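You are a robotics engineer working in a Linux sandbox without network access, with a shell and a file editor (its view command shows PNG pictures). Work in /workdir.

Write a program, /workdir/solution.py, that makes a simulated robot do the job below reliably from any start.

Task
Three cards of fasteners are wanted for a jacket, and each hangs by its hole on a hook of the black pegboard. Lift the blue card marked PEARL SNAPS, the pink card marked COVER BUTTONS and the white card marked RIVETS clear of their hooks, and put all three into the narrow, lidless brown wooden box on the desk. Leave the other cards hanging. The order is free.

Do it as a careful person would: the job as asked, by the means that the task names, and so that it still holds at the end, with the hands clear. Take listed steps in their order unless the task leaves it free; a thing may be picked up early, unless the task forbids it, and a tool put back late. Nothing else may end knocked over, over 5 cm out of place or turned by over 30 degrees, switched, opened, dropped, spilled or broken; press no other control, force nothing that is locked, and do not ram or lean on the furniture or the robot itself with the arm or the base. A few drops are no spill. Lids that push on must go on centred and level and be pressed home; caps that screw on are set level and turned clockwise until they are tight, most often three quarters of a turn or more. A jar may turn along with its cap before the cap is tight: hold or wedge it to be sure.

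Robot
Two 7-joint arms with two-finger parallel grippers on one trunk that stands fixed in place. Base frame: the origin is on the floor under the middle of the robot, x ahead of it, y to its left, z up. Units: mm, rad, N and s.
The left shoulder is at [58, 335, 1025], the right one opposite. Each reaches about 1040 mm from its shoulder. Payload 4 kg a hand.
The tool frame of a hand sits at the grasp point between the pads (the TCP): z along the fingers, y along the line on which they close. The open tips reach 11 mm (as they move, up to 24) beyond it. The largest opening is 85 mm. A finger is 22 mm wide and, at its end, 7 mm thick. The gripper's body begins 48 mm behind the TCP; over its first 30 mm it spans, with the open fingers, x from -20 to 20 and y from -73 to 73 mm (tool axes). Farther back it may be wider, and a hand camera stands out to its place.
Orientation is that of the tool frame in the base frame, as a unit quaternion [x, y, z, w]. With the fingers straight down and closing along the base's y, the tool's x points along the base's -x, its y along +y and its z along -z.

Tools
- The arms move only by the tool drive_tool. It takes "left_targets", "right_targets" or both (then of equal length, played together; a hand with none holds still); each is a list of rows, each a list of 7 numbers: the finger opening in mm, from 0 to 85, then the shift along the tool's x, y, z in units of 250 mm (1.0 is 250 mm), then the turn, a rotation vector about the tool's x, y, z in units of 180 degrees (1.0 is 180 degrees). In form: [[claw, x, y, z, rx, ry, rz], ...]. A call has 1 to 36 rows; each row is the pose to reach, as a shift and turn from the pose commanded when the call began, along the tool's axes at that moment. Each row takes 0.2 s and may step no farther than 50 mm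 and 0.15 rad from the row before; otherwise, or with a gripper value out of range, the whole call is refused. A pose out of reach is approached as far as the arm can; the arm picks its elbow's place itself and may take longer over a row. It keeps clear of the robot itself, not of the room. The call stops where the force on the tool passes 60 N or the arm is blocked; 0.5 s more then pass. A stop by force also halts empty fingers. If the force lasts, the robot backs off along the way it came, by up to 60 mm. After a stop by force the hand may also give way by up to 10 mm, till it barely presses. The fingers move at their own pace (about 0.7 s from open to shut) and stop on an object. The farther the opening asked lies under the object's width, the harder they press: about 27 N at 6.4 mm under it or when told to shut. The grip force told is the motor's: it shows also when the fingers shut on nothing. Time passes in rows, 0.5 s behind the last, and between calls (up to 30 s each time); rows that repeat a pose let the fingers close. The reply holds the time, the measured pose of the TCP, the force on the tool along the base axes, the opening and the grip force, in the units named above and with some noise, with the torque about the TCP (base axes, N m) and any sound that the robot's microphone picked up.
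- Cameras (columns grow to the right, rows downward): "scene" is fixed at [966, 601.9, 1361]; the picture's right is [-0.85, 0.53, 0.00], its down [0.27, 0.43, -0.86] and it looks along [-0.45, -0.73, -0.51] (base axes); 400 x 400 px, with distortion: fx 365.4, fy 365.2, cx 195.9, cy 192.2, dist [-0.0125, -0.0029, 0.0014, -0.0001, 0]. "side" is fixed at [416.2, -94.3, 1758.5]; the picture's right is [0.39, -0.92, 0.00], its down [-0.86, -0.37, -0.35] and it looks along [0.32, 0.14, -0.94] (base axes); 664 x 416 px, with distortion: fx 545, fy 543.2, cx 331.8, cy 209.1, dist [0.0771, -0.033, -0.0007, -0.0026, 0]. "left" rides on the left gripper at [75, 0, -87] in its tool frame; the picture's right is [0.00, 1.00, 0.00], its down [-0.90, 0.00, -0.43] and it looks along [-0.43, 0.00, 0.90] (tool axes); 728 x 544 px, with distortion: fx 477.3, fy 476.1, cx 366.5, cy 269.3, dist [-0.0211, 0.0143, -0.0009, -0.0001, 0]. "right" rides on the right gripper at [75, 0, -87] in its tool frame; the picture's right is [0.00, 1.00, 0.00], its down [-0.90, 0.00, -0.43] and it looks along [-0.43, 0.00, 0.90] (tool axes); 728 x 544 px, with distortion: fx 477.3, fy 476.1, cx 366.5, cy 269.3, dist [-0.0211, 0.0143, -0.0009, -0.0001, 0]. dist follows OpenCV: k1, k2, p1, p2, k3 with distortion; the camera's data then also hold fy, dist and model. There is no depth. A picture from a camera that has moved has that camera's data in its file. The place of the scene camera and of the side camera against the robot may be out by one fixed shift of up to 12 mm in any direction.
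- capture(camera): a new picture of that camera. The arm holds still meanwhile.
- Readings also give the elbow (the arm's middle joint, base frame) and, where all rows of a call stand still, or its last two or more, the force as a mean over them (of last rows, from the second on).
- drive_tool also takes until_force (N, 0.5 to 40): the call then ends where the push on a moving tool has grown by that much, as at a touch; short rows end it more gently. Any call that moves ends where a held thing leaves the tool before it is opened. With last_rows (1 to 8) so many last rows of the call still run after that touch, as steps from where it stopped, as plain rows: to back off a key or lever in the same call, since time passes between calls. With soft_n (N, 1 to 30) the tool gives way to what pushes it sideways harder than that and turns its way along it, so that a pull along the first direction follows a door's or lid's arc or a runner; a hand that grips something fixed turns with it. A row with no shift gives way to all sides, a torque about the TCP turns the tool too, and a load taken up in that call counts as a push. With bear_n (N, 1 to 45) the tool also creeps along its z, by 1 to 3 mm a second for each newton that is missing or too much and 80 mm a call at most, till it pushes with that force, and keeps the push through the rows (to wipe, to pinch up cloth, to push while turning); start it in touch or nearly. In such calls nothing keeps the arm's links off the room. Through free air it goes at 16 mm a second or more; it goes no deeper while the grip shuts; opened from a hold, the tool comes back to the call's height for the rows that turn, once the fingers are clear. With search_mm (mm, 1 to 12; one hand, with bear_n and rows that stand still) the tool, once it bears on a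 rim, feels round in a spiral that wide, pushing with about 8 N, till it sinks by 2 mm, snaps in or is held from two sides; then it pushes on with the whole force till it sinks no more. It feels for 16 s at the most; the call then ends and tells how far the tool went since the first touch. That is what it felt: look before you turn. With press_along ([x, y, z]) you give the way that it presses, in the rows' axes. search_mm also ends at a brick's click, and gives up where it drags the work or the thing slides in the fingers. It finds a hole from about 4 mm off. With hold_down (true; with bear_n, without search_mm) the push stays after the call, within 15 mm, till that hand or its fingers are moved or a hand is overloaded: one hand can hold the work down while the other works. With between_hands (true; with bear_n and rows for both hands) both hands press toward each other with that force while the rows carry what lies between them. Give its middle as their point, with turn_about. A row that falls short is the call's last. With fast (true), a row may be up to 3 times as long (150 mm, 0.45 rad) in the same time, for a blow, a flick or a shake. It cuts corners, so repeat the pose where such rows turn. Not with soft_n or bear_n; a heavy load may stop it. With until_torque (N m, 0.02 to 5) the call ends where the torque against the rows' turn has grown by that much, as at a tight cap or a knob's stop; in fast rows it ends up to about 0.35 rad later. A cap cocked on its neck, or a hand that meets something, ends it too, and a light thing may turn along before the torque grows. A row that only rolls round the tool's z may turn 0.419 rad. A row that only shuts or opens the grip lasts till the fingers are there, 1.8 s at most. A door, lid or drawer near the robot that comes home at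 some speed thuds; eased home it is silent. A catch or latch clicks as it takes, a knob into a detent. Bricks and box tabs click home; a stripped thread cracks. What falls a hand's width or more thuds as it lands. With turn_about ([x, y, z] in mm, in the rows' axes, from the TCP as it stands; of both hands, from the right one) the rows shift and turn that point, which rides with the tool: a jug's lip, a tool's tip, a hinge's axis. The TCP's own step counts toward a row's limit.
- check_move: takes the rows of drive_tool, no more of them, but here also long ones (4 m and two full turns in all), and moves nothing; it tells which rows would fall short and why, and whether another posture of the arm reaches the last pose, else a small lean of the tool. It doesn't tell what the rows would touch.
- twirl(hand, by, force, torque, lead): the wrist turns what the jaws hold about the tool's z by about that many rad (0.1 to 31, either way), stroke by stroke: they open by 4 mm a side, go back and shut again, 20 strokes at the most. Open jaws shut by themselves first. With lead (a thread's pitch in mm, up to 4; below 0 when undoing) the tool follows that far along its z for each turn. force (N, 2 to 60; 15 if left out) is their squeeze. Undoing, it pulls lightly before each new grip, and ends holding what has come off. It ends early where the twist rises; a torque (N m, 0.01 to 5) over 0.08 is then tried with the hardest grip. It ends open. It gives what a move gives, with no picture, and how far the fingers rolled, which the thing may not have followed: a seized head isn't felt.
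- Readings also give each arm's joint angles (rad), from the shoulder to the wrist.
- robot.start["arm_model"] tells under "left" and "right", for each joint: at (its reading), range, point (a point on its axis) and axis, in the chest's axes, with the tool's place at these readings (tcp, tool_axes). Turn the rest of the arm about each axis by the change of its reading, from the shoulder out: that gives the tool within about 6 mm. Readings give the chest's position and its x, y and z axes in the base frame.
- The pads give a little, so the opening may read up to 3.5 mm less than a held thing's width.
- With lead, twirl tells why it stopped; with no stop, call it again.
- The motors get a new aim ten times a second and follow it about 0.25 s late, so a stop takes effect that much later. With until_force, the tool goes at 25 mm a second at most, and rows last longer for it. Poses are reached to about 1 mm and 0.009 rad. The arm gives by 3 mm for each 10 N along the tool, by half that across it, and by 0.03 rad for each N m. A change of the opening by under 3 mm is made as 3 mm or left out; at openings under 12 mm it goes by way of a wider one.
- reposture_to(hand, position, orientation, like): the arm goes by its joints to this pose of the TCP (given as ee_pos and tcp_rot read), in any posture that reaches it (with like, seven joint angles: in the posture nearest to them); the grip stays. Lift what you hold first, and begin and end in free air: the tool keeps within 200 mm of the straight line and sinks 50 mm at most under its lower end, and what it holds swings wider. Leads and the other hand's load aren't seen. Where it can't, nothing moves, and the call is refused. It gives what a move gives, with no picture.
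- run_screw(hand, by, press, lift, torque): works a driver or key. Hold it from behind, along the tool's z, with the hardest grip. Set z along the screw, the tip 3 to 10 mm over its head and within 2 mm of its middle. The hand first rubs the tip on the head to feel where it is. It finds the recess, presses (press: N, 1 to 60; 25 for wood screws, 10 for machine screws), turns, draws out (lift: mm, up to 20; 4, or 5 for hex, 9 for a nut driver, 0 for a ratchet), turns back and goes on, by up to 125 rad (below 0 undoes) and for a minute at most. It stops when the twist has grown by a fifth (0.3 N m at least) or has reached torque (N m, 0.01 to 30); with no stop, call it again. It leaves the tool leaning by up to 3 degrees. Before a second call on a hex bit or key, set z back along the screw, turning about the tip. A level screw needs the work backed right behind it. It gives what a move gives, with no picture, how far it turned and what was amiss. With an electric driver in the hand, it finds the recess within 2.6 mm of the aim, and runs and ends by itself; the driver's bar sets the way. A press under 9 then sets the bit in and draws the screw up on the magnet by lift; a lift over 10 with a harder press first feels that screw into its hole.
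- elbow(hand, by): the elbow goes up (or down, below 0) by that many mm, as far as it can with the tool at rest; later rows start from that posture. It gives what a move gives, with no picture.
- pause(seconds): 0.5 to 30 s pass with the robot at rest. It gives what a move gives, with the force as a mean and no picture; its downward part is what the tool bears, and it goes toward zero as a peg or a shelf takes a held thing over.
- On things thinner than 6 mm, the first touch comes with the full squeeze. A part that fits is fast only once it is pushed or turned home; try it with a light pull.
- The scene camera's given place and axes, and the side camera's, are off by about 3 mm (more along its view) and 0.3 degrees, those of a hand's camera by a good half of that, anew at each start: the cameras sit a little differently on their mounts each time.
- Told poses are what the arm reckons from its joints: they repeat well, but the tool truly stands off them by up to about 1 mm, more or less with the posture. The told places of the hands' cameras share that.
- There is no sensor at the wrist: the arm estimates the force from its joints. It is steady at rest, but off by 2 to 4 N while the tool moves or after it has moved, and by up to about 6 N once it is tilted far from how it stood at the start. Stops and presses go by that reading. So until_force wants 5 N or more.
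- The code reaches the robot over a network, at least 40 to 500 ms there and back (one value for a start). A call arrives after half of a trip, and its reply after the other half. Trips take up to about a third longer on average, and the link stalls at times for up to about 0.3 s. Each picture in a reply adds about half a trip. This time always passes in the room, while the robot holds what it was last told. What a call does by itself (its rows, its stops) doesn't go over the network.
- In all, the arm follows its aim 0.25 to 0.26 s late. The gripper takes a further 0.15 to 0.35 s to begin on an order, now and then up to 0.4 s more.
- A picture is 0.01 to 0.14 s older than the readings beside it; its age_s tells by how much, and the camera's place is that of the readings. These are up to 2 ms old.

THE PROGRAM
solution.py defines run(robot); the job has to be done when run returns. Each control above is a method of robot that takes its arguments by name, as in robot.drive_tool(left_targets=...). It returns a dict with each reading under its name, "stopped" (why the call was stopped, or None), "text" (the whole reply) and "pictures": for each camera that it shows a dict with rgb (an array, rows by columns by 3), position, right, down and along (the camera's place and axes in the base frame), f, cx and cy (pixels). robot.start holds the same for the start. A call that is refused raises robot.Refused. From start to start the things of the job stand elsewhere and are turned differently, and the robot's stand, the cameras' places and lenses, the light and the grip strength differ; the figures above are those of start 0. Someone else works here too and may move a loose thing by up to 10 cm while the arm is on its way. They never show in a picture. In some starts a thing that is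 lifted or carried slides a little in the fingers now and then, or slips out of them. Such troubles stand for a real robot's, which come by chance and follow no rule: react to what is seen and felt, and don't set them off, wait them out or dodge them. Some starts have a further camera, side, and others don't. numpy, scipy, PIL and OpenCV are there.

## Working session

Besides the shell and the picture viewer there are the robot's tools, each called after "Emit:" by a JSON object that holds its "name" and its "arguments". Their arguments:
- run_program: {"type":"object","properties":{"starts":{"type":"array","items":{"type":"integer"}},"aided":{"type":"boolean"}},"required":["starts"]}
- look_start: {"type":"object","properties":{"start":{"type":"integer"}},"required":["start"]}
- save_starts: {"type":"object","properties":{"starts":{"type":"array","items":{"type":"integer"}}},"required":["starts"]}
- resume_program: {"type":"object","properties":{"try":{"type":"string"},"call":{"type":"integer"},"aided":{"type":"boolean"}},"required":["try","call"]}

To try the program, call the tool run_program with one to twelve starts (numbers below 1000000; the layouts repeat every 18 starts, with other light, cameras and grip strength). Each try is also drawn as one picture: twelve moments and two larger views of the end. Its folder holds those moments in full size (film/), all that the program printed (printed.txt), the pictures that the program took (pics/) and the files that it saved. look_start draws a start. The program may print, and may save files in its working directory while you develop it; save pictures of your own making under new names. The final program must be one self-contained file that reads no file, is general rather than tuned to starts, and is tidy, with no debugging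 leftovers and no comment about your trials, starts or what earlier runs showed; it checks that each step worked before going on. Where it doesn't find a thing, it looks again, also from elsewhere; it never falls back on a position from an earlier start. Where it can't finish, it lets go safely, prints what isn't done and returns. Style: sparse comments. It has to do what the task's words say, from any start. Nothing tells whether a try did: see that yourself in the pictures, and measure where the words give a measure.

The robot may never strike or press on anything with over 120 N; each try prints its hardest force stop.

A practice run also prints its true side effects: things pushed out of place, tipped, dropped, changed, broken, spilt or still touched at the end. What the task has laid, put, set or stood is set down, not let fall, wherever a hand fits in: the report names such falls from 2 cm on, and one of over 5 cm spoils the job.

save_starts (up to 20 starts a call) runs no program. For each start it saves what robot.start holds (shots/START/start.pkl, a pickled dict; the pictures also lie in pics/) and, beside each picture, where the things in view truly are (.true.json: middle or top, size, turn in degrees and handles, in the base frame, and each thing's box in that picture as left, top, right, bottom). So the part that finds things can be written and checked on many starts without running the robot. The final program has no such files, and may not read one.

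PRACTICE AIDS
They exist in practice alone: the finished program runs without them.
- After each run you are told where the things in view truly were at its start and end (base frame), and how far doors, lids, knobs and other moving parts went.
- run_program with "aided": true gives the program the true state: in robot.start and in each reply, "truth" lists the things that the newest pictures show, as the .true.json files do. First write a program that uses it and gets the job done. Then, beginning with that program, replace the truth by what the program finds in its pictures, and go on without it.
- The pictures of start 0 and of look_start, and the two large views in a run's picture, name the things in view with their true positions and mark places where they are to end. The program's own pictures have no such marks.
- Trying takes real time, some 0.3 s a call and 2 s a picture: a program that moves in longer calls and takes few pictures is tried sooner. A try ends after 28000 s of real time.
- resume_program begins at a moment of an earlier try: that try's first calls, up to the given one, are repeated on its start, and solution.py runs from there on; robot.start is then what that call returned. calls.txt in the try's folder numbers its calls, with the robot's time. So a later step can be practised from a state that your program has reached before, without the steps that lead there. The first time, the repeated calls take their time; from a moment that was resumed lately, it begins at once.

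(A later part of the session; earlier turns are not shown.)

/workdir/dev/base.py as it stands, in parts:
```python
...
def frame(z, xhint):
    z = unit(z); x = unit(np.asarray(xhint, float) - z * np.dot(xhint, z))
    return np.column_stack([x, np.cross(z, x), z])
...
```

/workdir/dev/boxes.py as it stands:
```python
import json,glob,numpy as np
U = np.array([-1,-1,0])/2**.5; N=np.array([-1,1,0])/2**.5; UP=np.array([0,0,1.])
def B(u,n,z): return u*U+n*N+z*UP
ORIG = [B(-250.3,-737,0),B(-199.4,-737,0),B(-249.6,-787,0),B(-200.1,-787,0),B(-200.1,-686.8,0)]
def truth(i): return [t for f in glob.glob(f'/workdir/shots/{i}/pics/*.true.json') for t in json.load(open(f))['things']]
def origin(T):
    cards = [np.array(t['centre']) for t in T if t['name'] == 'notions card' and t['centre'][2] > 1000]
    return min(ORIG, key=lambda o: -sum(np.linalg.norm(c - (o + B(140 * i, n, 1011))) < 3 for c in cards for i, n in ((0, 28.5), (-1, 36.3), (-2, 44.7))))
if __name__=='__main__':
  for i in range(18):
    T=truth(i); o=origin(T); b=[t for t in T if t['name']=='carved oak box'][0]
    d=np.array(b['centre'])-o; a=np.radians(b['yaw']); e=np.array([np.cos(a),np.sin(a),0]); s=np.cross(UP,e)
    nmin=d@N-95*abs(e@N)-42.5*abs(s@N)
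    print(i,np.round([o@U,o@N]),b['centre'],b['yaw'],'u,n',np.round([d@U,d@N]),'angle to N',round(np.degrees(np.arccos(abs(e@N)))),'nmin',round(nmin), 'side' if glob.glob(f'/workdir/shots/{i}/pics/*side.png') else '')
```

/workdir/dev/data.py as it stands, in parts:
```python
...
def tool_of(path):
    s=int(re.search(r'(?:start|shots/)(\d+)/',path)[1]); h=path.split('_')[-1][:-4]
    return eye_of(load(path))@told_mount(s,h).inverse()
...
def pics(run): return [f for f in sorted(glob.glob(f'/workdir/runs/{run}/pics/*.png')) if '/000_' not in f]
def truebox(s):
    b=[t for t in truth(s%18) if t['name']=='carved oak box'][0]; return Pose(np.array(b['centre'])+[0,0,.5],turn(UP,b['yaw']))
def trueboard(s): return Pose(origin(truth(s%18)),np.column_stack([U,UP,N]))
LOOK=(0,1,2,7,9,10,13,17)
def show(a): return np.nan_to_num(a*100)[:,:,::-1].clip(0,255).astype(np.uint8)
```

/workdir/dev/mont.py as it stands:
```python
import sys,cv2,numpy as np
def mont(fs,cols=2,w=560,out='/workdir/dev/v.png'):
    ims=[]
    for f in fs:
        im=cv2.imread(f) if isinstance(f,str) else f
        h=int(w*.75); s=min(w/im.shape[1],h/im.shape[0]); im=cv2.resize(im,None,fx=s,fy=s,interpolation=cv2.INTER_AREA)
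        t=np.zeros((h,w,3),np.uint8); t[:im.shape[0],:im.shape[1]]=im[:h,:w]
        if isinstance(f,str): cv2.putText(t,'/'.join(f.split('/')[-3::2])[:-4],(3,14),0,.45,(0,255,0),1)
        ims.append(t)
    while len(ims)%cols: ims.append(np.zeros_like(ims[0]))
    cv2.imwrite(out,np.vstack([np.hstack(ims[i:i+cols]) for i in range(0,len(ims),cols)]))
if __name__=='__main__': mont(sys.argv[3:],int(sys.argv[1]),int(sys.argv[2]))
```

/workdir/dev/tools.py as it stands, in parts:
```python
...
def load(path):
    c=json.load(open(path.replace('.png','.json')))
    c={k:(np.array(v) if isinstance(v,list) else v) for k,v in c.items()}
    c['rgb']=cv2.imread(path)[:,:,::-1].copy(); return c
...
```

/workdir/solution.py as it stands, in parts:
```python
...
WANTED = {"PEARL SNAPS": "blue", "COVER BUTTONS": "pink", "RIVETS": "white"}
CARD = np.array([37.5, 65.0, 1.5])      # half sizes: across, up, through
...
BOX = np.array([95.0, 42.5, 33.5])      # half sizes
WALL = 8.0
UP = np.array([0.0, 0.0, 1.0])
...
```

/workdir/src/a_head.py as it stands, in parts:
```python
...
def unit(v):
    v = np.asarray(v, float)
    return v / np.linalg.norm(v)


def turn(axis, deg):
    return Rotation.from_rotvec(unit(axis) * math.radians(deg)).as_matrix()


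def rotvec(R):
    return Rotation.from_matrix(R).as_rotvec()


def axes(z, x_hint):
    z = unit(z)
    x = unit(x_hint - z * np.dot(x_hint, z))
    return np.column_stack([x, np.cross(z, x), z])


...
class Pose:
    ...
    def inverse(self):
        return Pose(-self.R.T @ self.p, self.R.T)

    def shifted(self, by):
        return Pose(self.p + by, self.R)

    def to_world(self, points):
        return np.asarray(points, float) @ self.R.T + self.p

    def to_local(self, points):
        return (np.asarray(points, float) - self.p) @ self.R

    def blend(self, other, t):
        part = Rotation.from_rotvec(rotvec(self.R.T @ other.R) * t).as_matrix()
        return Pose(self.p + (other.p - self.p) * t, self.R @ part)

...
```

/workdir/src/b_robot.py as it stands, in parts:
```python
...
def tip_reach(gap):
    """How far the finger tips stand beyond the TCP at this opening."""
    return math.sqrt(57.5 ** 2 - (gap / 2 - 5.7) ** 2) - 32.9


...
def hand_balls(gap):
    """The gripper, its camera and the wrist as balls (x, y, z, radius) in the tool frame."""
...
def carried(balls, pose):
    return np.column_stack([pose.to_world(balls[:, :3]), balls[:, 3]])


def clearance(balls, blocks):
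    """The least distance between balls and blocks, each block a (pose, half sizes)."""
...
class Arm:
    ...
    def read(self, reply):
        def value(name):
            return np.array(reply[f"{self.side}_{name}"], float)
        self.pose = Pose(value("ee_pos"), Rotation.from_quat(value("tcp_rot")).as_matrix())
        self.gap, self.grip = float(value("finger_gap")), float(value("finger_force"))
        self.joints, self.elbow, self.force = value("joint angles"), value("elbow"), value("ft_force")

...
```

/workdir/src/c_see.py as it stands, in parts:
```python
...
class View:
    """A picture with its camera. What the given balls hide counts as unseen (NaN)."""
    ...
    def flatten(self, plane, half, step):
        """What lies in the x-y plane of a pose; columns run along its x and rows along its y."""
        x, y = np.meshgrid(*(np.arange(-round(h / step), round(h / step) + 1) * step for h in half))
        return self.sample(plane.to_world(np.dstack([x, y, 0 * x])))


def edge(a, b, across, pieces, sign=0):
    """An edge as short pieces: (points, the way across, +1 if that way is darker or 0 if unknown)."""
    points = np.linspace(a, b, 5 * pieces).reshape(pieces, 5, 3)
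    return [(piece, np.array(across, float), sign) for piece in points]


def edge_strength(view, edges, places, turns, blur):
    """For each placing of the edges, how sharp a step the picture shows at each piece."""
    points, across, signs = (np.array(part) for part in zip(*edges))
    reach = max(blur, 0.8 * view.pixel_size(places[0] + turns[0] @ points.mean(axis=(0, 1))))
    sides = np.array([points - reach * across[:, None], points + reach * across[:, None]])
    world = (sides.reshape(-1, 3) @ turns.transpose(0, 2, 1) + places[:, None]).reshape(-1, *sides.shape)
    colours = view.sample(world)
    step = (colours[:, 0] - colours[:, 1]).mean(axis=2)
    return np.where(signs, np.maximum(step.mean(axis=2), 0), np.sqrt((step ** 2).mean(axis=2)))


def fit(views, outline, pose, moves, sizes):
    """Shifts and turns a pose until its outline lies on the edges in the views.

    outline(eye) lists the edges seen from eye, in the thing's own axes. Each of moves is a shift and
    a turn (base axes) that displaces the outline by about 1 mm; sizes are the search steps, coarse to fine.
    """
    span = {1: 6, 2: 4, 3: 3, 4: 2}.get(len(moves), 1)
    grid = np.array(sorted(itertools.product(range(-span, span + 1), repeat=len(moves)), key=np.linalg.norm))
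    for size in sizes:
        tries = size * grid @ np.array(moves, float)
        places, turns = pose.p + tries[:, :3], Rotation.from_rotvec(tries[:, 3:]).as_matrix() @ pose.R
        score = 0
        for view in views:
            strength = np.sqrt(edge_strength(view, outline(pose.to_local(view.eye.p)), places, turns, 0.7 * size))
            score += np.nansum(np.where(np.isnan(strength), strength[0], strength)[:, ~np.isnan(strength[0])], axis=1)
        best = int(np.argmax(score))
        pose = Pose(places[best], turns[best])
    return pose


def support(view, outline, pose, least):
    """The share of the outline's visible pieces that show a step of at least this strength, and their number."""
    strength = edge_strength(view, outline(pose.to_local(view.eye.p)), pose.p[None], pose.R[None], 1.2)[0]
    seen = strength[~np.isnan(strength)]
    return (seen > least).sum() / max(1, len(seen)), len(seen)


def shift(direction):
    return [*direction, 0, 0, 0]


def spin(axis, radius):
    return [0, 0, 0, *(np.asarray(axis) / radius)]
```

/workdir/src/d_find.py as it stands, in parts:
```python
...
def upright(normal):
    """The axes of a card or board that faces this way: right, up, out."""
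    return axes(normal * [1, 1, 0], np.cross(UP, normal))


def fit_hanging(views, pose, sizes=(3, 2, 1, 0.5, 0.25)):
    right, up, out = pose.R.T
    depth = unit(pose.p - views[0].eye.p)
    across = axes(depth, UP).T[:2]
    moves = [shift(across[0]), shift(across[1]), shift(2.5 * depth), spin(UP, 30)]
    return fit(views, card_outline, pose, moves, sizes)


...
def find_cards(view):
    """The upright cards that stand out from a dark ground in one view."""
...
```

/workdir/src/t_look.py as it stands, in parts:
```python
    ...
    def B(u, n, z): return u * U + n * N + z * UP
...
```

View /workdir/dev/v.png

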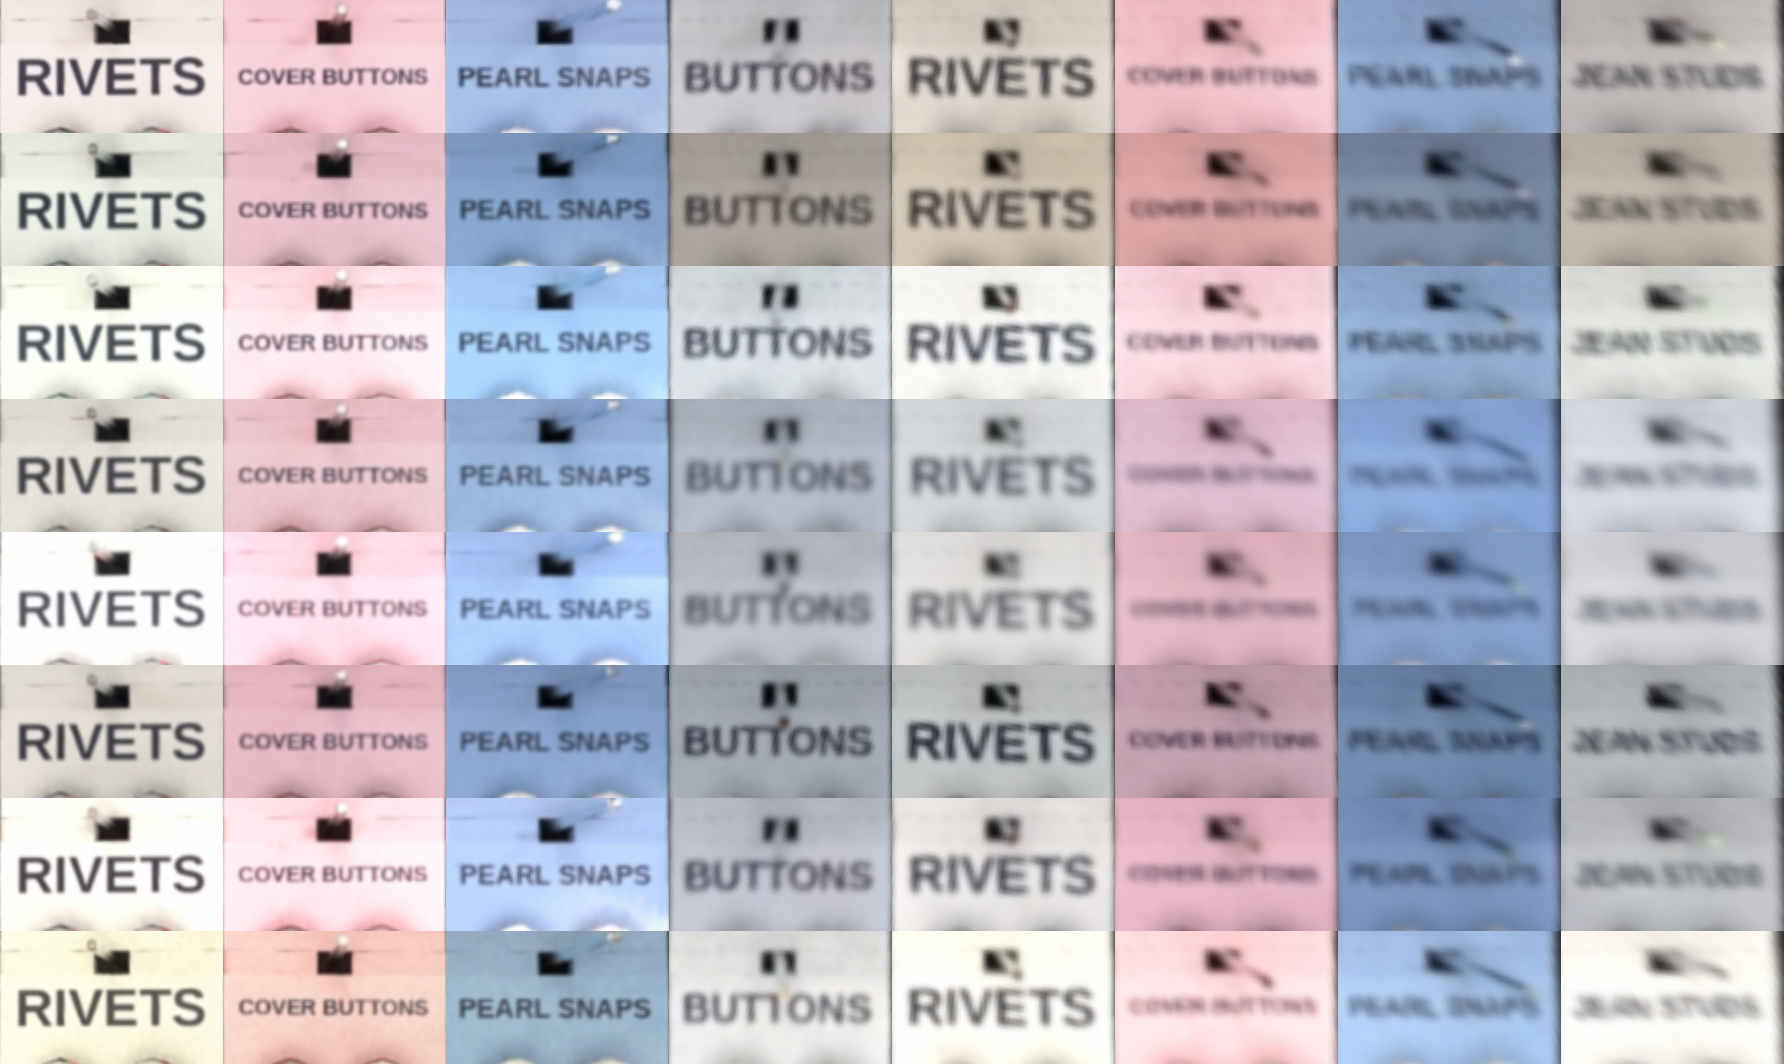

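```bash
cd /workdir && cat >> src/d_find.py <<'E'
def card_colour(view, pose):
    """The colour of a card's bare face, in hundreds of levels."""
    face = view.flatten(pose, CARD[:2] - 4, 3).reshape(-1, 3)
    face = face[~np.isnan(face[:, 0])]
    return np.median(face, axis=0) if len(face) > 40 else np.full(3, np.nan)


def colour_name(rgb):
    red, green, blue = rgb
    if blue > 1.22 * red and blue > 0.6:
        return "blue"
    if red > 1.08 * green and blue > 0.55 * red and green > 0.55 * red and blue - green > -0.25 * (red - green):
        return "pink"
    return "white" if min(rgb) > 0.7 * max(rgb) and max(rgb) > 1.0 else "other"


def lettering(title, width):
    """A picture of the title in bold capitals, this many pixels wide, light on dark."""
    sheet = np.zeros((120, 80 * len(title) + 40), np.uint8)
    x = 20
    for letter in title:
        cv2.putText(sheet, letter, (x, 90), cv2.FONT_HERSHEY_SIMPLEX, 3, 255, 11, cv2.LINE_AA)
        x += 26 if letter == " " else cv2.getTextSize(letter, cv2.FONT_HERSHEY_SIMPLEX, 3, 5)[0][0]
    x, y, w, h = cv2.boundingRect(sheet)
    return cv2.resize(sheet[y:y + h, x:x + w], (width, round(0.95 * h * width / w)), interpolation=cv2.INTER_AREA)


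def title_match(view, pose, title):
    """How well the words at the head of a card match the title, up to 1."""
    head = pose @ Pose(np.array([0, 34.5, CARD[2]]), turn([1, 0, 0], 180))
    ink = -view.flatten(head, (36, 11), 1 / 3).mean(axis=2)
    if np.isnan(ink).any():
        return 0.0

    def strokes(image):
        return cv2.GaussianBlur(image - image.mean(axis=1, keepdims=True), (0, 0), 1.5)

    return max(cv2.matchTemplate(strokes(ink)[:, 3:-3], strokes(lettering(title, width).astype(np.float32)),
                                 cv2.TM_CCOEFF_NORMED).max() for width in range(180, 202, 3))


def board_behind(views, cards):
    """The pegboard's plane, where its holes agree between two views. Its origin lies behind the first card."""
    R = upright(sum(card.R[:, 2] for card in cards))
    middle = np.mean([card.p for card in cards], axis=0)
    middle += R[:, 2] * min((card.p - middle) @ R[:, 2] for card in cards)

    def agreement(plane):
        grains = []
        for view in views:
            grey = np.log(view.flatten(plane, (230, 150), 2).mean(axis=2) + 0.1)
            grain = cv2.GaussianBlur(grey, (0, 0), 1) - cv2.GaussianBlur(grey, (15, 15), 3)
            bright = cv2.dilate((~(grey < -0.2)).astype(np.uint8), np.ones((15, 15), np.uint8))
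            grains.append(np.where(bright, np.nan, np.clip(grain, -0.06, 0.06)))
        both = ~np.isnan(grains[0] + grains[1])
        return np.corrcoef(grains[0][both], grains[1][both])[0, 1] if both.sum() > 1500 else -1.0

    plane = max((Pose(middle - R[:, 2] * depth, R) for depth in np.arange(6, 58, 2.0)), key=agreement)
    for size in (1.0, 0.5):
        plane = max((Pose(plane.p + plane.R[:, 2] * size * i, turn(UP, 0.4 * size * j) @ plane.R)
                     for i in (-1, 0, 1) for j in (-2, -1, 0, 1, 2)), key=agreement)
    return plane, agreement(plane)


E
cat > dev/e7.py <<'E'
exec(open('/workdir/dev/data.py').read())
OFF=pickle.load(open('dev/off.pkl','rb')); rows=[]
np.set_printoptions(precision=2)
for s in LOOK:
    b=trueboard(s); p=pics(f'009_start{s}'); V=[view(f,off=OFF[s,'right']) for f in p[2:]]
    cs=[fit_hanging(V[:2],c,(1,.5,.25)) for c in sorted(find_cards(V[0]),key=lambda x:x.p@U)]
    t=time.time(); pl,a=board_behind(V[:2],cs)
    print(s,'board',b.to_local(pl.p)[2].round(1),np.degrees(rotvec(b.R.T@pl.R))[1].round(2),round(a,2),round(time.time()-t,1),'n',np.array([pl.to_local(c.p)[2] for c in cs]).round(1),*[colour_name(card_colour(V[0],c))+str(np.array([title_match(V[0],c,t) for t in WANTED])) for c in cs])
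    L=view(p[0],off=OFF[s,'left'])
    print('   ',*[colour_name(card_colour(L,c))[0]+str((100*np.array([title_match(L,c,t) for t in WANTED])).astype(int)) for c in sorted(find_cards(L),key=lambda x:x.p@U-x.p[2]*10)])
cv2.imwrite('dev/v.png',np.vstack([lettering(t,600) for t in WANTED]))
E
python3 dev/e7.py
```

```text
0 board 0.4 0.19 0.92 0.4 n [44.7 35.7 28. ] white[0.21 0.23 0.89] pink[0.2  0.82 0.17] blue[0.83 0.15 0.18]
    w[20 22 17] w[16 21 87] p[16 50 19] b[59 10 14] w[23 16 17] w[21 20 13] w[19 14 12] o[17 15 18]
1 board 1.9 -0.2 0.89 0.4 n [44.2 35.6 26.5] white[0.23 0.23 0.89] pink[0.22 0.8  0.17] blue[0.81 0.16 0.17]
    w[21 18 16] w[18 21 86] p[15 50 17] b[54 10 12] w[18 14 16] o[27 21 20] w[19 18 15] w[21 14 17] o[19 14 19]
2 board 0.8 -0.45 0.87 0.4 n [44.9 35.7 26.5] white[0.22 0.24 0.88] pink[0.2  0.79 0.2 ] blue[0.82 0.16 0.16]
    w[20 21 16] w[16 22 86] p[20 53 16] b[58 10 12] w[32 14 17] o[23 21 17] w[13 17 18] w[20 17 16] w[21 14 15] o[22 15 18]
7 board 0.9 -0.85 0.9 0.4 n [44.8 35.3 26. ] white[0.22 0.24 0.88] pink[0.23 0.81 0.2 ] blue[0.82 0.16 0.2 ]
    w[18 19 13] w[12 19 80] p[ 5 36 13] b[45 11 12] w[13 11 15] o[25 10 16] w[15 16 16] w[13 12 10] o[12 13 15]
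9 board 2.0 -0.42 0.88 0.4 n [44.6 36.2 27.5] white[0.21 0.24 0.88] pink[0.2  0.79 0.16] blue[0.78 0.13 0.15]
    w[20 18 15] w[12 20 79] p[ 5 34 12] b[48  7 13] w[12 12 16] o[16 14 18] w[10 13 11] w[18 14 15] w[16 10  7] o[13  8 14]
10 board 1.6 0.07 0.9 0.4 n [44.2 35.7 27.5] white[0.21 0.23 0.89] pink[0.18 0.8  0.19] blue[0.8  0.15 0.15]
    w[22 21 17] w[17 20 87] p[13 52 17] b[56  8 11] w[20 14 16] o[26 18 20] w[17 19 15] w[19 14 18] o[19 19 20]
13 board 1.4 -0.31 0.85 0.3 n [44.  35.4 27. ] white[0.22 0.24 0.89] pink[0.18 0.77 0.19] blue[0.84 0.17 0.17]
    w[19 21 15] w[13 21 85] p[ 9 42 12] b[51  3 11] w[20 17 17] o[24 15 19] w[16 16  9] w[18 17 12] w[18 15 16] o[17 13 18]
17 board -1.4 0.05 0.8 0.3 n [44.  36.5 28.5] white[0.21 0.24 0.89] pink[0.19 0.79 0.18] blue[0.82 0.16 0.16]
    w[20 20 16] w[15 22 86] p[11 45 15] b[52  9 11] w[23 14 18] o[26 19 21] w[18 17 15] w[18 12 17] o[20  9 16]
```

```bash
cd /workdir && cat > src/e_box.py <<'E'
# ---------------------------------------------------------------- the box

def box_outline(eye):
    inner, rim, floor = BOX - WALL, BOX[2] - 0.8, WALL - BOX[2]
    edges = []
    for axis, pieces in ((0, 3), (1, 6)):
        for s in (-1, 1):
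            across, along = s * np.eye(3)[axis], np.eye(3)[1 - axis] * (inner[1 - axis] - 2)

            def line(out, z):
                return edge(across * out + UP * z - along, across * out + UP * z + along, across, pieces)

            if eye @ across > inner[axis] - 4:
                edges += line(inner[axis] + 0.5, rim)
            else:
                edges += line(BOX[axis] - 0.5, rim)
                for piece in line(inner[axis], floor):
                    at_rim = piece[0] + (eye - piece[0]) * (rim - floor) / (eye[2] - floor)
                    if np.all(np.abs(at_rim[:, :2]) < inner[:2]) and np.all(at_rim @ across > 3 - inner[axis]):
                        edges.append(piece)
    return edges


def fit_box(views, pose, sizes=(3, 2, 1, 0.5), height=True):
    moves = [shift(pose.R[:, 0]), shift(pose.R[:, 1]), spin(UP, 70)]
    if height:
        moves.append(shift(1.5 * unit(views[0].eye.p - pose.p)))
    return fit(views, box_outline, pose, moves, sizes)


def wooden(colours):
    red, green, blue = np.moveaxis(colours, -1, 0)
    return (red > 1.12 * green) & (green > 1.12 * blue) & (red > 0.25)


def box_guesses(view, around, radius, count):
    """The likeliest places of the box with its middle at the height of around, best first."""
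    step, found = 3.0, []
    for yaw in range(0, 180, 4):
        plane = Pose(around + UP * BOX[2], turn(UP, yaw))
        image = view.flatten(plane, radius + BOX[:2] + 15, step)
        grey, wood = np.log(image.mean(axis=2) + 0.2), wooden(image).astype(np.float32)
        eye = plane.to_local(view.eye.p)
        place = np.meshgrid(*((np.arange(n) - n // 2) * step for n in grey.shape[::-1]))
        score, brown = 0, 0
        for axis in (0, 1):
            window = [1, 1]
            window[1 - axis] = round(2 * (BOX[1 - axis] - WALL) / step) | 1

            def at(values, out):
                return np.roll(values, -round(out / step), axis=1 - axis)

            rise = np.nan_to_num(np.clip(at(grey, step) - at(grey, -step), -0.3, 0.3))
            rise, timber = cv2.blur(rise, window), cv2.blur(wood, window)
            for s in (-1, 1):
                near = s * (eye[axis] - place[axis]) > BOX[axis] - WALL
                lip = np.where(near, at(rise, s * (BOX[axis] - WALL)), at(rise, s * BOX[axis]))
                score += np.sqrt(np.abs(lip))
                brown += at(timber, s * (BOX[axis] - WALL / 2)) / 4
        middle = np.nan_to_num(grey, nan=np.nanmedian(grey))
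        hollow = cv2.blur(middle, (65, 29)) * 65 * 29 - cv2.blur(middle, (57, 23)) * 57 * 23
        hollow = hollow / (65 * 29 - 57 * 23) - cv2.blur(middle, (49, 17))
        score = (score + 2 * np.minimum(np.abs(hollow), 0.3)) * brown ** 2 * (np.hypot(*place) < radius)
        for _ in range(2):
            _, best, _, (i, j) = cv2.minMaxLoc(score)
            found.append((best, Pose(around + plane.R @ [place[0][j, i], place[1][j, i], 0], plane.R)))
            cv2.circle(score, (i, j), 8, 0, -1)
    guesses = []
    for best, pose in sorted(found, key=lambda f: -f[0]):
        if len(guesses) < count and all(box_moved(pose, other) > 20 for _, other in guesses):
            guesses.append((best, pose))
    return guesses


def box_moved(a, b):
    """How far the ends of the box lie apart between two poses."""
    return np.linalg.norm(a.p - b.p) + BOX[0] * abs(a.R[:, 0] @ b.R[:, 1])


E
cat > dev/e8.py <<'E'
exec(open('/workdir/dev/data.py').read())
OFF=pickle.load(open('dev/off.pkl','rb'))
def err(p,b): return np.array([*b.to_local(p.p),np.degrees(np.arcsin(p.R[:,0]@b.R[:,1]*np.sign(p.R[:,0]@b.R[:,0])))])
for s in LOOK:
    b=truebox(s); p=pics(f'009_start{s}'); L=view(p[0],off=OFF[s,'left']); R=view(p[1],off=OFF[s,'right'])
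    c=trueboard(s).to_world([-200,793.5,230])
    for nm,v in (('L',L),('R',R),('S',view(f'/workdir/shots/{s}/pics/000_scene.png'))):
        t=time.time(); g=box_guesses(v,c,330,3); t=time.time()-t
        f=[fit_box([v],x,height=False) for _,x in g]
        print(s,nm,round(t,1),[(round(a,2),round(box_moved(x,b)),round(float(support(v,box_outline,y,.05)[0]),2)) for (a,x),y in zip(g,f)],err(f[0],b),err(fit_box([v],f[0]),b))
        if nm=='R': print('     both',err(fit_box([R,L],f[0]),b))
E
python3 dev/e8.py
```

```text
0 L 0.4 [(2.29, 22, 0.84), (1.94, 46, 0.84), (1.84, 35, 0.64)] [-15.1   2.6   0.   -0.1] [-15.9   2.8   1.2  -0.1]
0 R 0.4 [(2.35, 14, 0.79), (2.25, 25, 0.56), (2.1, 15, 0.79)] [-8.7  2.8  0.  -0.2] [-6.7 -0.5 11.2  0.2]
     both [-15.2   2.8  -0.   -0.2]
0 S 0.4 [(2.48, 12, 0.83), (2.16, 21, 0.83), (2.13, 15, 0.87)] [ 6.4  0.   0.  -0.6] [ 9.4 -7.6 -7.9 -0.6]
1 L 0.4 [(2.62, 2, 0.88), (2.1, 55, 0.54), (2.08, 23, 0.83)] [ 2.8  0.6  0.  -0.6] [ 1.2  0.4  1.6 -0.6]
1 R 0.4 [(2.16, 8, 0.64), (1.99, 27, 0.61), (1.96, 26, 0.64)] [ 3.2 -0.4  0.  -0.6] [  3.1   5.1 -17.4  -0.2]
     both [ 5.1  0.7 -2.8 -0.2]
1 S 0.4 [(2.58, 4, 0.75), (2.0, 49, 0.62), (1.81, 30, 0.75)] [ 1.8  1.1  0.  -0.6] [ 1.8  1.1  0.  -0.6]
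2 L 0.4 [(2.45, 4, 0.96), (2.1, 21, 0.96), (1.99, 26, 0.43)] [-2.4  1.1  0.   0.6] [-2.8 -0.4 -1.5  0.2]
2 R 0.4 [(2.51, 4, 0.88), (2.06, 32, 0.68), (1.87, 33, 0.62)] [-0.8  1.6  0.   0.2] [-0.5 -1.1 -8.4  0.2]
     both [-1.1  3.5  2.1  0.2]
2 S 0.4 [(2.4, 14, 0.91), (2.01, 17, 0.91), (1.92, 38, 0.74)] [-6.4 -9.   0.   0.5] [-1.8 -0.6  8.9  0.5]
7 L 0.4 [(2.7, 8, 0.91), (2.23, 51, 0.58), (2.01, 41, 0.71)] [ 4.5  3.4  0.  -0.6] [ 0.2  0.2 -5.6 -0.2]
7 R 0.4 [(2.45, 7, 0.89), (2.17, 33, 0.72), (1.98, 25, 0.93)] [ 1.6 -0.7  0.  -0.6] [-2.3  4.8  4.2 -0.6]
     both [ 1.5  3.1 -2.1 -1. ]
7 S 0.4 [(2.57, 7, 0.92), (2.31, 39, 0.76), (1.93, 18, 0.92)] [ 0.5 -1.   0.  -0.5] [ 1.9 -0.1  3.3 -0.5]
9 L 0.4 [(2.42, 9, 0.75), (1.98, 22, 0.75), (1.93, 23, 0.75)] [ 3.5  1.2  0.  -0.8] [-1.2  3.9 -4.  -0.8]
9 R 0.4 [(2.35, 18, 0.81), (1.97, 18, 0.86), (1.91, 41, 0.89)] [ 0.3 -2.7  0.  -0.4] [ 2.4 -3.1 -1.4 -0.4]
     both [ 2.1 -1.9  2.8 -0.4]
9 S 0.4 [(2.21, 10, 0.79), (1.79, 258, 0.43), (1.78, 25, 0.75)] [14.1  4.8  0.  -0.8] [15.9  1.7  3.8 -0.8]
10 L 0.4 [(2.32, 7, 0.96), (1.78, 28, 0.96), (1.76, 33, 0.96)] [ 0.2  0.9  0.  -0.2] [-0.8 -0.7 -1.5 -0.2]
10 R 0.5 [(2.56, 2, 0.92), (1.98, 26, 0.8), (1.97, 69, 0.52)] [ 0.2 -1.1  0.  -1. ] [ 0.6 -1.9 -4.2 -0.6]
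     both [ 0.4 -1.5 -2.1 -0.6]
10 S 0.4 [(2.44, 8, 1.0), (2.06, 21, 1.0), (1.83, 29, 0.65)] [ 4.6 -4.2  0.  -0.2] [ 5.4 -2.8  1.5 -0.2]
13 L 0.5 [(2.57, 7, 0.92), (1.91, 25, 0.92), (1.88, 32, 0.83)] [-6.  -3.7  0.   0.5] [-2.9 -2.6  4.1  0.5]
13 R 0.5 [(2.39, 5, 0.79), (2.17, 39, 0.71), (2.09, 30, 0.93)] [-4.9 -1.8  0.   0. ] [-1.3 -2.3 -1.4  0. ]
     both [-1.3 -2.3 -1.4  0. ]
13 S 0.5 [(2.47, 14, 0.92), (1.83, 245, 0.39), (1.83, 40, 0.62)] [-3.3  3.2  0.  -0.4] [-4.7  2.7 -1.7 -0.4]
17 L 0.4 [(2.51, 9, 0.79), (2.06, 19, 0.79), (2.04, 32, 0.83)] [-2.7 -0.9  0.  -0.3] [ 1.8 -0.2  5.   0.1]
17 R 0.4 [(2.21, 13, 0.68), (2.02, 15, 0.68), (1.94, 27, 0.86)] [ 0.1 -2.   0.  -0.4] [-1.7 -4.9 -8.3 -0.4]
     both [ 1.6 -0.6  3.5 -0.4]
17 S 0.4 [(2.75, 11, 0.88), (2.15, 16, 0.79), (2.01, 27, 0.88)] [-10.9  -5.5   0.    0.4] [-0.4 -4.2 11.1  0.4]
```

```bash
cd /workdir && cat > dev/e9.py <<'E'
exec(open('/workdir/dev/data.py').read())
OFF=pickle.load(open('dev/off.pkl','rb')); ims=[]
for s,k in ((0,1),(1,1),(2,1),(7,1),(17,1),(0,0)):
    b=truebox(s); p=pics(f'009_start{s}'); v=view(p[k],off=OFF[s,'right' if k else 'left'])
    rim=b.shifted(UP*33.5); a=v.flatten(rim,(115,60),.25); a=(a/np.nanpercentile(a,97))**.8*2.55; im=show(a); e=b.to_local(v.eye.p)
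    for pts,_,_ in box_outline(e):
        for q in pts[::2]:
            q=q+(e-q)*(33.5-q[2])/(e[2]-q[2]); cv2.circle(im,(int(round(460+4*q[0])),int(round(240+4*q[1]))),1,(0,255,0),-1)
    cv2.putText(im,str(e),(5,15),0,.5,(0,255,0)); ims.append(im)
cv2.imwrite('dev/v.png',np.vstack([np.hstack(ims[i:i+2]) for i in (0,2,4)]))
E
python3 dev/e9.py
```

```text
(no output)
```

View /workdir/dev/v.png

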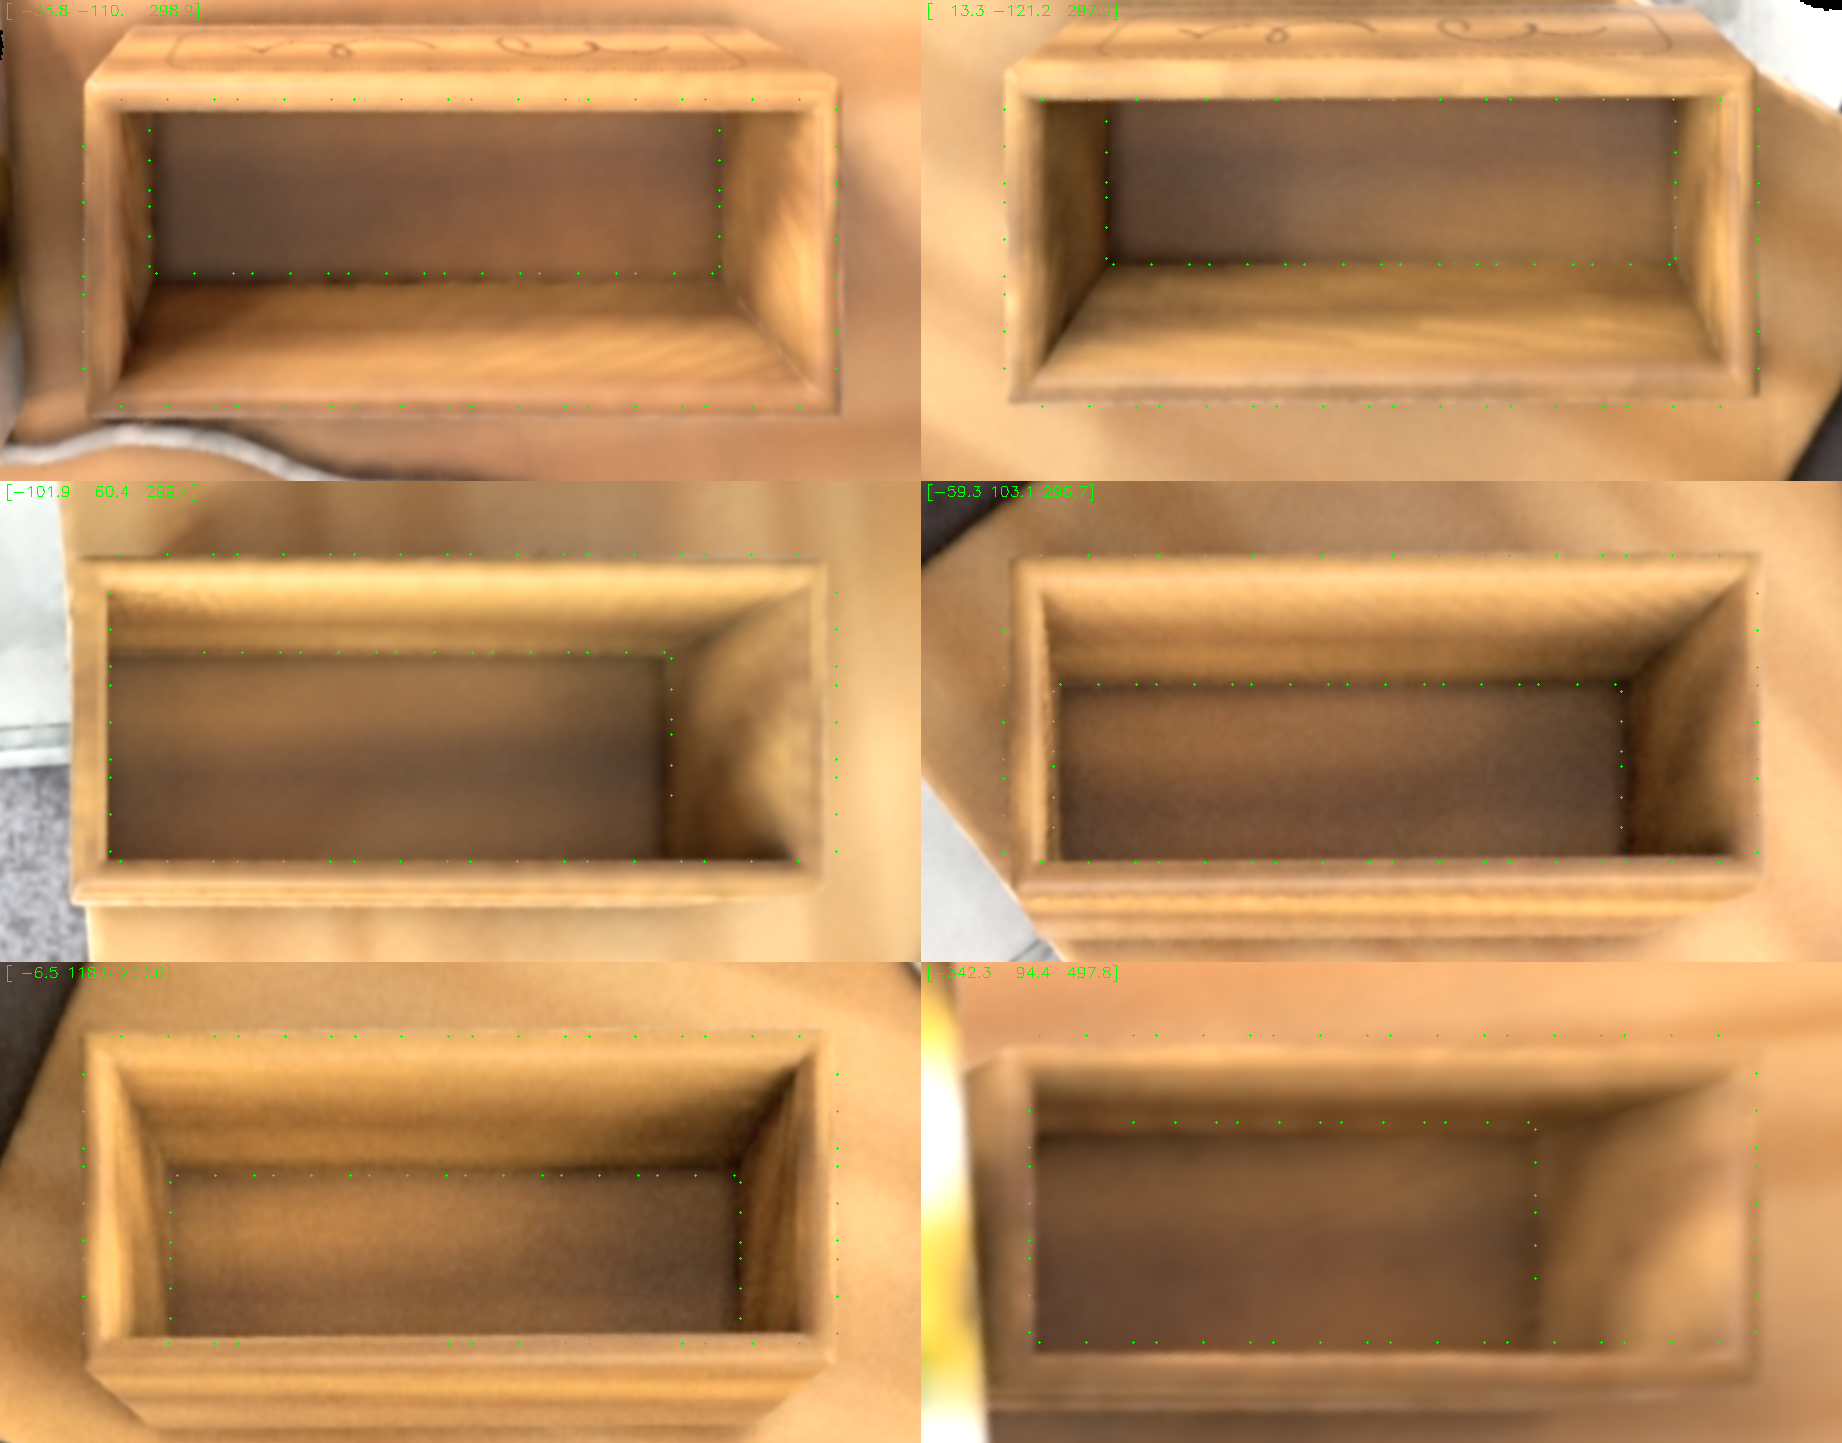

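```bash
cd /workdir && python3 - <<'E'
s=open('src/c_see.py').read()
s=s.replace("""    sides = np.array([points - reach * across[:, None], points + reach * across[:, None]])
""","""    sides = np.array([points + k * reach * across[:, None] for k in (-1, 1, -2.5, 2.5)])
""")
s=s.replace("""    step = (colours[:, 0] - colours[:, 1]).mean(axis=2)
""","""    step = (colours[:, 0] - colours[:, 1] - 0.3 * (colours[:, 2] - colours[:, 3])).mean(axis=2)
""")
s=s.replace("span = {1: 6, 2: 4, 3: 3, 4: 2}","span = {1: 12, 2: 8, 3: 3, 4: 2}")
open('src/c_see.py','w').write(s)
s=open('src/e_box.py').read()
a=s.index("def fit_box"); b=s.index("def wooden")
s=s[:a]+'''def fit_box(views, pose, height=False):
    along, across, turning = shift(pose.R[:, 0]), shift(pose.R[:, 1]), spin(UP, 70)
    for moves in ([across, turning], [along], [across, turning]):
        pose = fit(views, box_outline, pose, moves, [1.4])
    lift = [shift(1.5 * unit(views[0].eye.p - pose.p))] if height else []
    return fit(views, box_outline, pose, [along, across, turning] + lift, (1, 0.5))


'''+s[b:]
open('src/e_box.py','w').write(s)
s=open('dev/e8.py').read()
s=s.replace("fit_box([v],x,height=False)","fit_box([v],x)").replace("fit_box([v],f[0])","fit_box([v],f[0],True)").replace("fit_box([R,L],f[0])","fit_box([R,L],f[0],True)").replace(",('S',view(f'/workdir/shots/{s}/pics/000_scene.png'))","").replace(",.05)",",.03)")
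open('dev/e8.py','w').write(s)
E
python3 dev/e8.py
```

```text
0 L 0.5 [(2.29, 22, 0.76), (1.94, 46, 0.72), (1.84, 35, 0.72)] [-15.8   2.8   0.    0. ] [0.6 3.  0.6 0. ]
0 R 0.5 [(2.35, 14, 0.93), (2.25, 25, 0.93), (2.1, 15, 0.96)] [ 0.4  2.7  0.  -0.1] [ 0.4  2.7  0.  -0.1]
     both [ 0.4  2.7  0.  -0.1]
1 L 0.5 [(2.62, 2, 0.83), (2.1, 55, 0.54), (2.08, 23, 0.83)] [ 2.7  0.6  0.  -0.6] [ 1.6  0.4  1.1 -0.6]
1 R 0.4 [(2.16, 8, 0.82), (1.99, 27, 0.75), (1.96, 26, 0.5)] [-0.3 -0.3  0.  -0.3] [-0.8  0.2 -1.4 -0.3]
     both [ 3.5 -0.1 -0.7 -0.3]
2 L 0.4 [(2.45, 4, 0.91), (2.1, 21, 0.96), (1.99, 26, 0.43)] [-2.2  1.2  0.   0.6] [-2.6 -0.3 -1.5  0.6]
2 R 0.4 [(2.51, 4, 0.88), (2.06, 32, 0.6), (1.87, 33, 0.92)] [-0.7  2.5  0.  -0.2] [-0.8  0.1 -4.2 -0.2]
     both [-2.8 -0.2 -1.4  0.1]
7 L 0.4 [(2.7, 8, 0.78), (2.23, 51, 0.48), (2.01, 41, 0.54)] [ 4.   3.1  0.  -0.6] [ 1.4  1.5 -3.3 -0.6]
7 R 0.4 [(2.45, 7, 0.86), (2.17, 33, 0.72), (1.98, 25, 0.71)] [ 1.2 -1.   0.  -0.6] [ 1.5 -1.5 -1.4 -0.6]
     both [ 1.6  3.5 -2.1 -1. ]
9 L 0.4 [(2.42, 9, 0.71), (1.98, 22, 0.71), (1.93, 23, 0.71)] [ 3.6  1.1  0.  -0.9] [ 4.5 -0.   1.7 -0.9]
9 R 0.4 [(2.35, 18, 0.89), (1.97, 18, 0.82), (1.91, 41, 0.85)] [ 2.2 -2.8  0.  -0.5] [ 2.3 -3.2 -1.4 -0.5]
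     both [ 2.3 -3.2 -1.4 -0.5]
10 L 0.4 [(2.32, 7, 0.91), (1.78, 28, 0.96), (1.76, 33, 0.87)] [ 0.2  1.2  0.  -0.7] [-0.8 -0.9 -1.5 -0.3]
10 R 0.4 [(2.56, 2, 0.88), (1.98, 26, 0.68), (1.97, 69, 0.56)] [ 0.2 -1.1  0.  -1. ] [ 0.6 -1.9 -1.4 -0.6]
     both [ 0.4  0.  -0.7 -0.2]
13 L 0.4 [(2.57, 7, 0.88), (1.91, 25, 0.83), (1.88, 32, 0.62)] [-5.9 -4.1  0.   0.3] [-3.7 -3.4  2.3  0.3]
13 R 0.4 [(2.39, 5, 0.93), (2.17, 39, 0.61), (2.09, 30, 0.93)] [-0.9 -1.7  0.  -0.1] [-1.3 -2.3 -1.4 -0.1]
     both [-0.4 -1.7  0.  -0.1]
17 L 0.4 [(2.51, 9, 0.83), (2.06, 19, 0.83), (2.04, 32, 0.62)] [-3.1 -0.9  0.  -0.2] [ 0.4 -0.8  3.3 -0.2]
17 R 0.4 [(2.21, 13, 0.75), (2.02, 15, 0.68), (1.94, 27, 0.79)] [-0.2 -2.   0.  -0.4] [ 0.5 -2.6 -1.4 -0.4]
     both [-1.1 -1.2  2.1 -0.4]
```

```bash
cd /workdir && cat > dev/e10.py <<'E'
exec(open('/workdir/dev/data.py').read())
np.set_printoptions(precision=2)
def six(f):
    v=View(load(f)); v.image=np.log(v.image+.12); t=tool_of(f)
    X,Y,Z=t.R.T
    p=fit([v],finger_outline,t,[shift(a) for a in t.R.T],(2,1,.5,.25))
    for size in (.15,.08,.08,.04,.04,.02):
        p=fit([v],finger_outline,p,[shift(X),shift(Y),shift(Z),spin(X,46),spin(Z,46),spin(Y,15)],[size])
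    d=t.inverse()@p
    return np.array([*d.p,*np.degrees(rotvec(d.R))])
OFF=pickle.load(open('dev/off.pkl','rb'))
for s in LOOK:
    p=pics(f'009_start{s}'); e=np.array([six(f) for f in [f'/workdir/shots/{s}/pics/000_right.png']+p[1:]]); m=np.median(e,0)
    b=trueboard(s); out=[]
    for mode in (0,1,2):
        V=[]
        for f in p[2:]:
            v=view(f,off=OFF[s,'right'] if mode==0 else np.zeros(3)); t=tool_of(f)
            if mode: v.eye=t@Pose(m[:3],Rotation.from_rotvec(np.radians(m[3:]*[1,mode-1,1])).as_matrix()).inverse()@t.inverse()@v.eye
            V.append(v)
        c=Pose(b.to_world([-140,1011.4,36.3]),b.R@turn([1,0,0],-1)); out.append((b.to_local(fit_hanging(V[:2],c,(1,.5,.25,.1)).p)-b.to_local(c.p)).round(1))
    print(s,m[3:],e[:,3:].std(0),*out)
E
python3 dev/e10.py
```

```text
0 [-0.09  0.15 -0.17] [0.08 0.09 0.07] [-2.2 -0.4 -0.2] [-1.8 -0.3 -0.4] [-1.8  0.3 -0.4]
1 [ 0.08 -0.04 -0.12] [0.14 0.09 0.13] [-0.4  1.2  0.9] [-0.9  1.1  1.1] [-0.7  0.9  0.9]
2 [-0.03  0.08 -0.1 ] [0.08 0.11 0.13] [ 0.8  0.5 -0.2] [ 0.9  0.6 -0.2] [ 0.9  0.9 -0.2]
7 [0.09 0.15 0.02] [0.09 0.06 0.09] [ 0.9 -0.1  0.1] [ 0.6 -0.1  0.3] [0.6 0.6 0.3]
9 [0.2  0.23 0.09] [0.11 0.21 0.15] [ 0.1 -0.2  2.2] [-0.7 -0.1  2.2] [-0.6  0.8  2.3]
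10 [-0.03  0.42 -0.01] [0.16 0.09 0.15] [-1.3 -1.6  0.9] [-1.2 -1.4  0.9] [-1.2  0.3  0.5]
13 [ 0.26  0.11 -0.11] [0.14 0.16 0.18] [-0.7  0.3  0.8] [-1.7  0.4  1.1] [-1.7  0.9  1.1]
17 [0.04 0.19 0.11] [0.08 0.15 0.09] [ 0.1 -0.1 -1.2] [-0.1 -0.  -1. ] [-0.   0.7 -1. ]
```

```bash
cd /workdir && cat > dev/g1.py <<'E'
exec(open('/workdir/dev/data.py').read())
def block(frame, lo, hi):
    lo, hi = np.array(lo, float), np.array(hi, float)
    return Pose(frame.to_world((lo + hi) / 2), frame.R), (hi - lo) / 2
board=Pose(np.zeros(3),np.column_stack([U,UP,N]))
def grasp_axes(th, beta=32):
    w = -U * math.cos(math.radians(th)) - N * math.sin(math.radians(th))
    return axes(w * math.cos(math.radians(beta)) - UP * math.sin(math.radians(beta)), -UP), w
def seq(n0,th,phi,nh,ov,deep):
    def open_pose(th, ov, side):
        R0, w0 = grasp_axes(th); y = R0[:, 1] * np.sign(R0[:, 1] @ N)
        return Pose(B(37.5, n0 - 0.8, 987) + y * (42.5 - side) + w0 * ov - R0[:, 2] * tip_reach(85), R0)
    R1,w1=grasp_axes(phi); end = Pose(B(0, nh, 987) - w1 * (37.5 - deep) - R1[:, 2] * 24.3, R1)
    a=open_pose(th,ov,2)
    return [(open_pose(th+8,-25,6),85),(open_pose(th+6,5,6),85)]+[(a.blend(end,t),85-82*t) for t in np.linspace(0,1,6)]
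obs={'board':[block(board,[-900,0,-100],[900,2000,0])],'nb':[block(board,[102.5,946,43],[177.5,1076,47]),block(board,[138,1058,0],[142,1066,60])],
 'hooks':[block(board,[u-2,z-3,0],[u+2,z+3,60]) for u in (0,140) for z in (902,1062)],'low':[block(board,[102.5,786,26],[177.5,916,30])],'tray':[block(board,[-900,1108,0],[240,1285,83])]}
for a in [(28.5,52,47,40,15,26),(28.5,52,47,32,15,26),(28.5,52,50,33,15,26),(28.5,48,45,31,15,26),(28.5,52,52,34,15,28),(28.5,56,52,34,15,26),(36.3,40,36,39,18,24),(44.7,38,34,46,20,24)]:
    print(a,{k:np.round([clearance(carried(hand_balls(g),p),b) for p,g in seq(*a)]).astype(int).tolist() if k in('board','nb') else round(min(clearance(carried(hand_balls(g),p),b) for p,g in seq(*a))) for k,b in obs.items()})
E
python3 dev/g1.py
```

```text
(28.5, 52, 47, 40, 15, 26) {'board': [40, 14, 8, 12, 17, 24, 32, 41], 'nb': [14, 8, 8, 9, 9, 9, 8, 8], 'hooks': 31, 'low': 77, 'tray': 11}
(28.5, 52, 47, 32, 15, 26) {'board': [40, 14, 8, 10, 14, 19, 25, 33], 'nb': [14, 8, 8, 8, 6, 4, 2, 1], 'hooks': 31, 'low': 77, 'tray': 8}
(28.5, 52, 50, 33, 15, 26) {'board': [40, 14, 8, 11, 15, 21, 27, 34], 'nb': [14, 8, 8, 9, 9, 8, 7, 7], 'hooks': 31, 'low': 77, 'tray': 11}
(28.5, 48, 45, 31, 15, 26) {'board': [39, 14, 9, 11, 14, 19, 25, 31], 'nb': [9, 5, 5, 4, 2, 0, -2, -3], 'hooks': 32, 'low': 76, 'tray': 6}
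(28.5, 52, 52, 34, 15, 28) {'board': [40, 14, 8, 11, 16, 21, 27, 34], 'nb': [14, 8, 8, 10, 10, 10, 10, 11], 'hooks': 31, 'low': 77, 'tray': 11}
(28.5, 56, 52, 34, 15, 26) {'board': [42, 14, 8, 11, 15, 21, 28, 35], 'nb': [19, 11, 12, 13, 13, 12, 12, 12], 'hooks': 28, 'low': 78, 'tray': 12}
(36.3, 40, 36, 39, 18, 24) {'board': [43, 21, 15, 18, 21, 26, 32, 36], 'nb': [8, 2, 3, 0, -3, -6, -7, -7], 'hooks': 26, 'low': 76, 'tray': 3}
(44.7, 38, 34, 46, 20, 24) {'board': [51, 29, 22, 25, 28, 33, 38, 39], 'nb': [14, 6, 7, 5, 1, -2, -5, -7], 'hooks': 28, 'low': 78, 'tray': 6}
```

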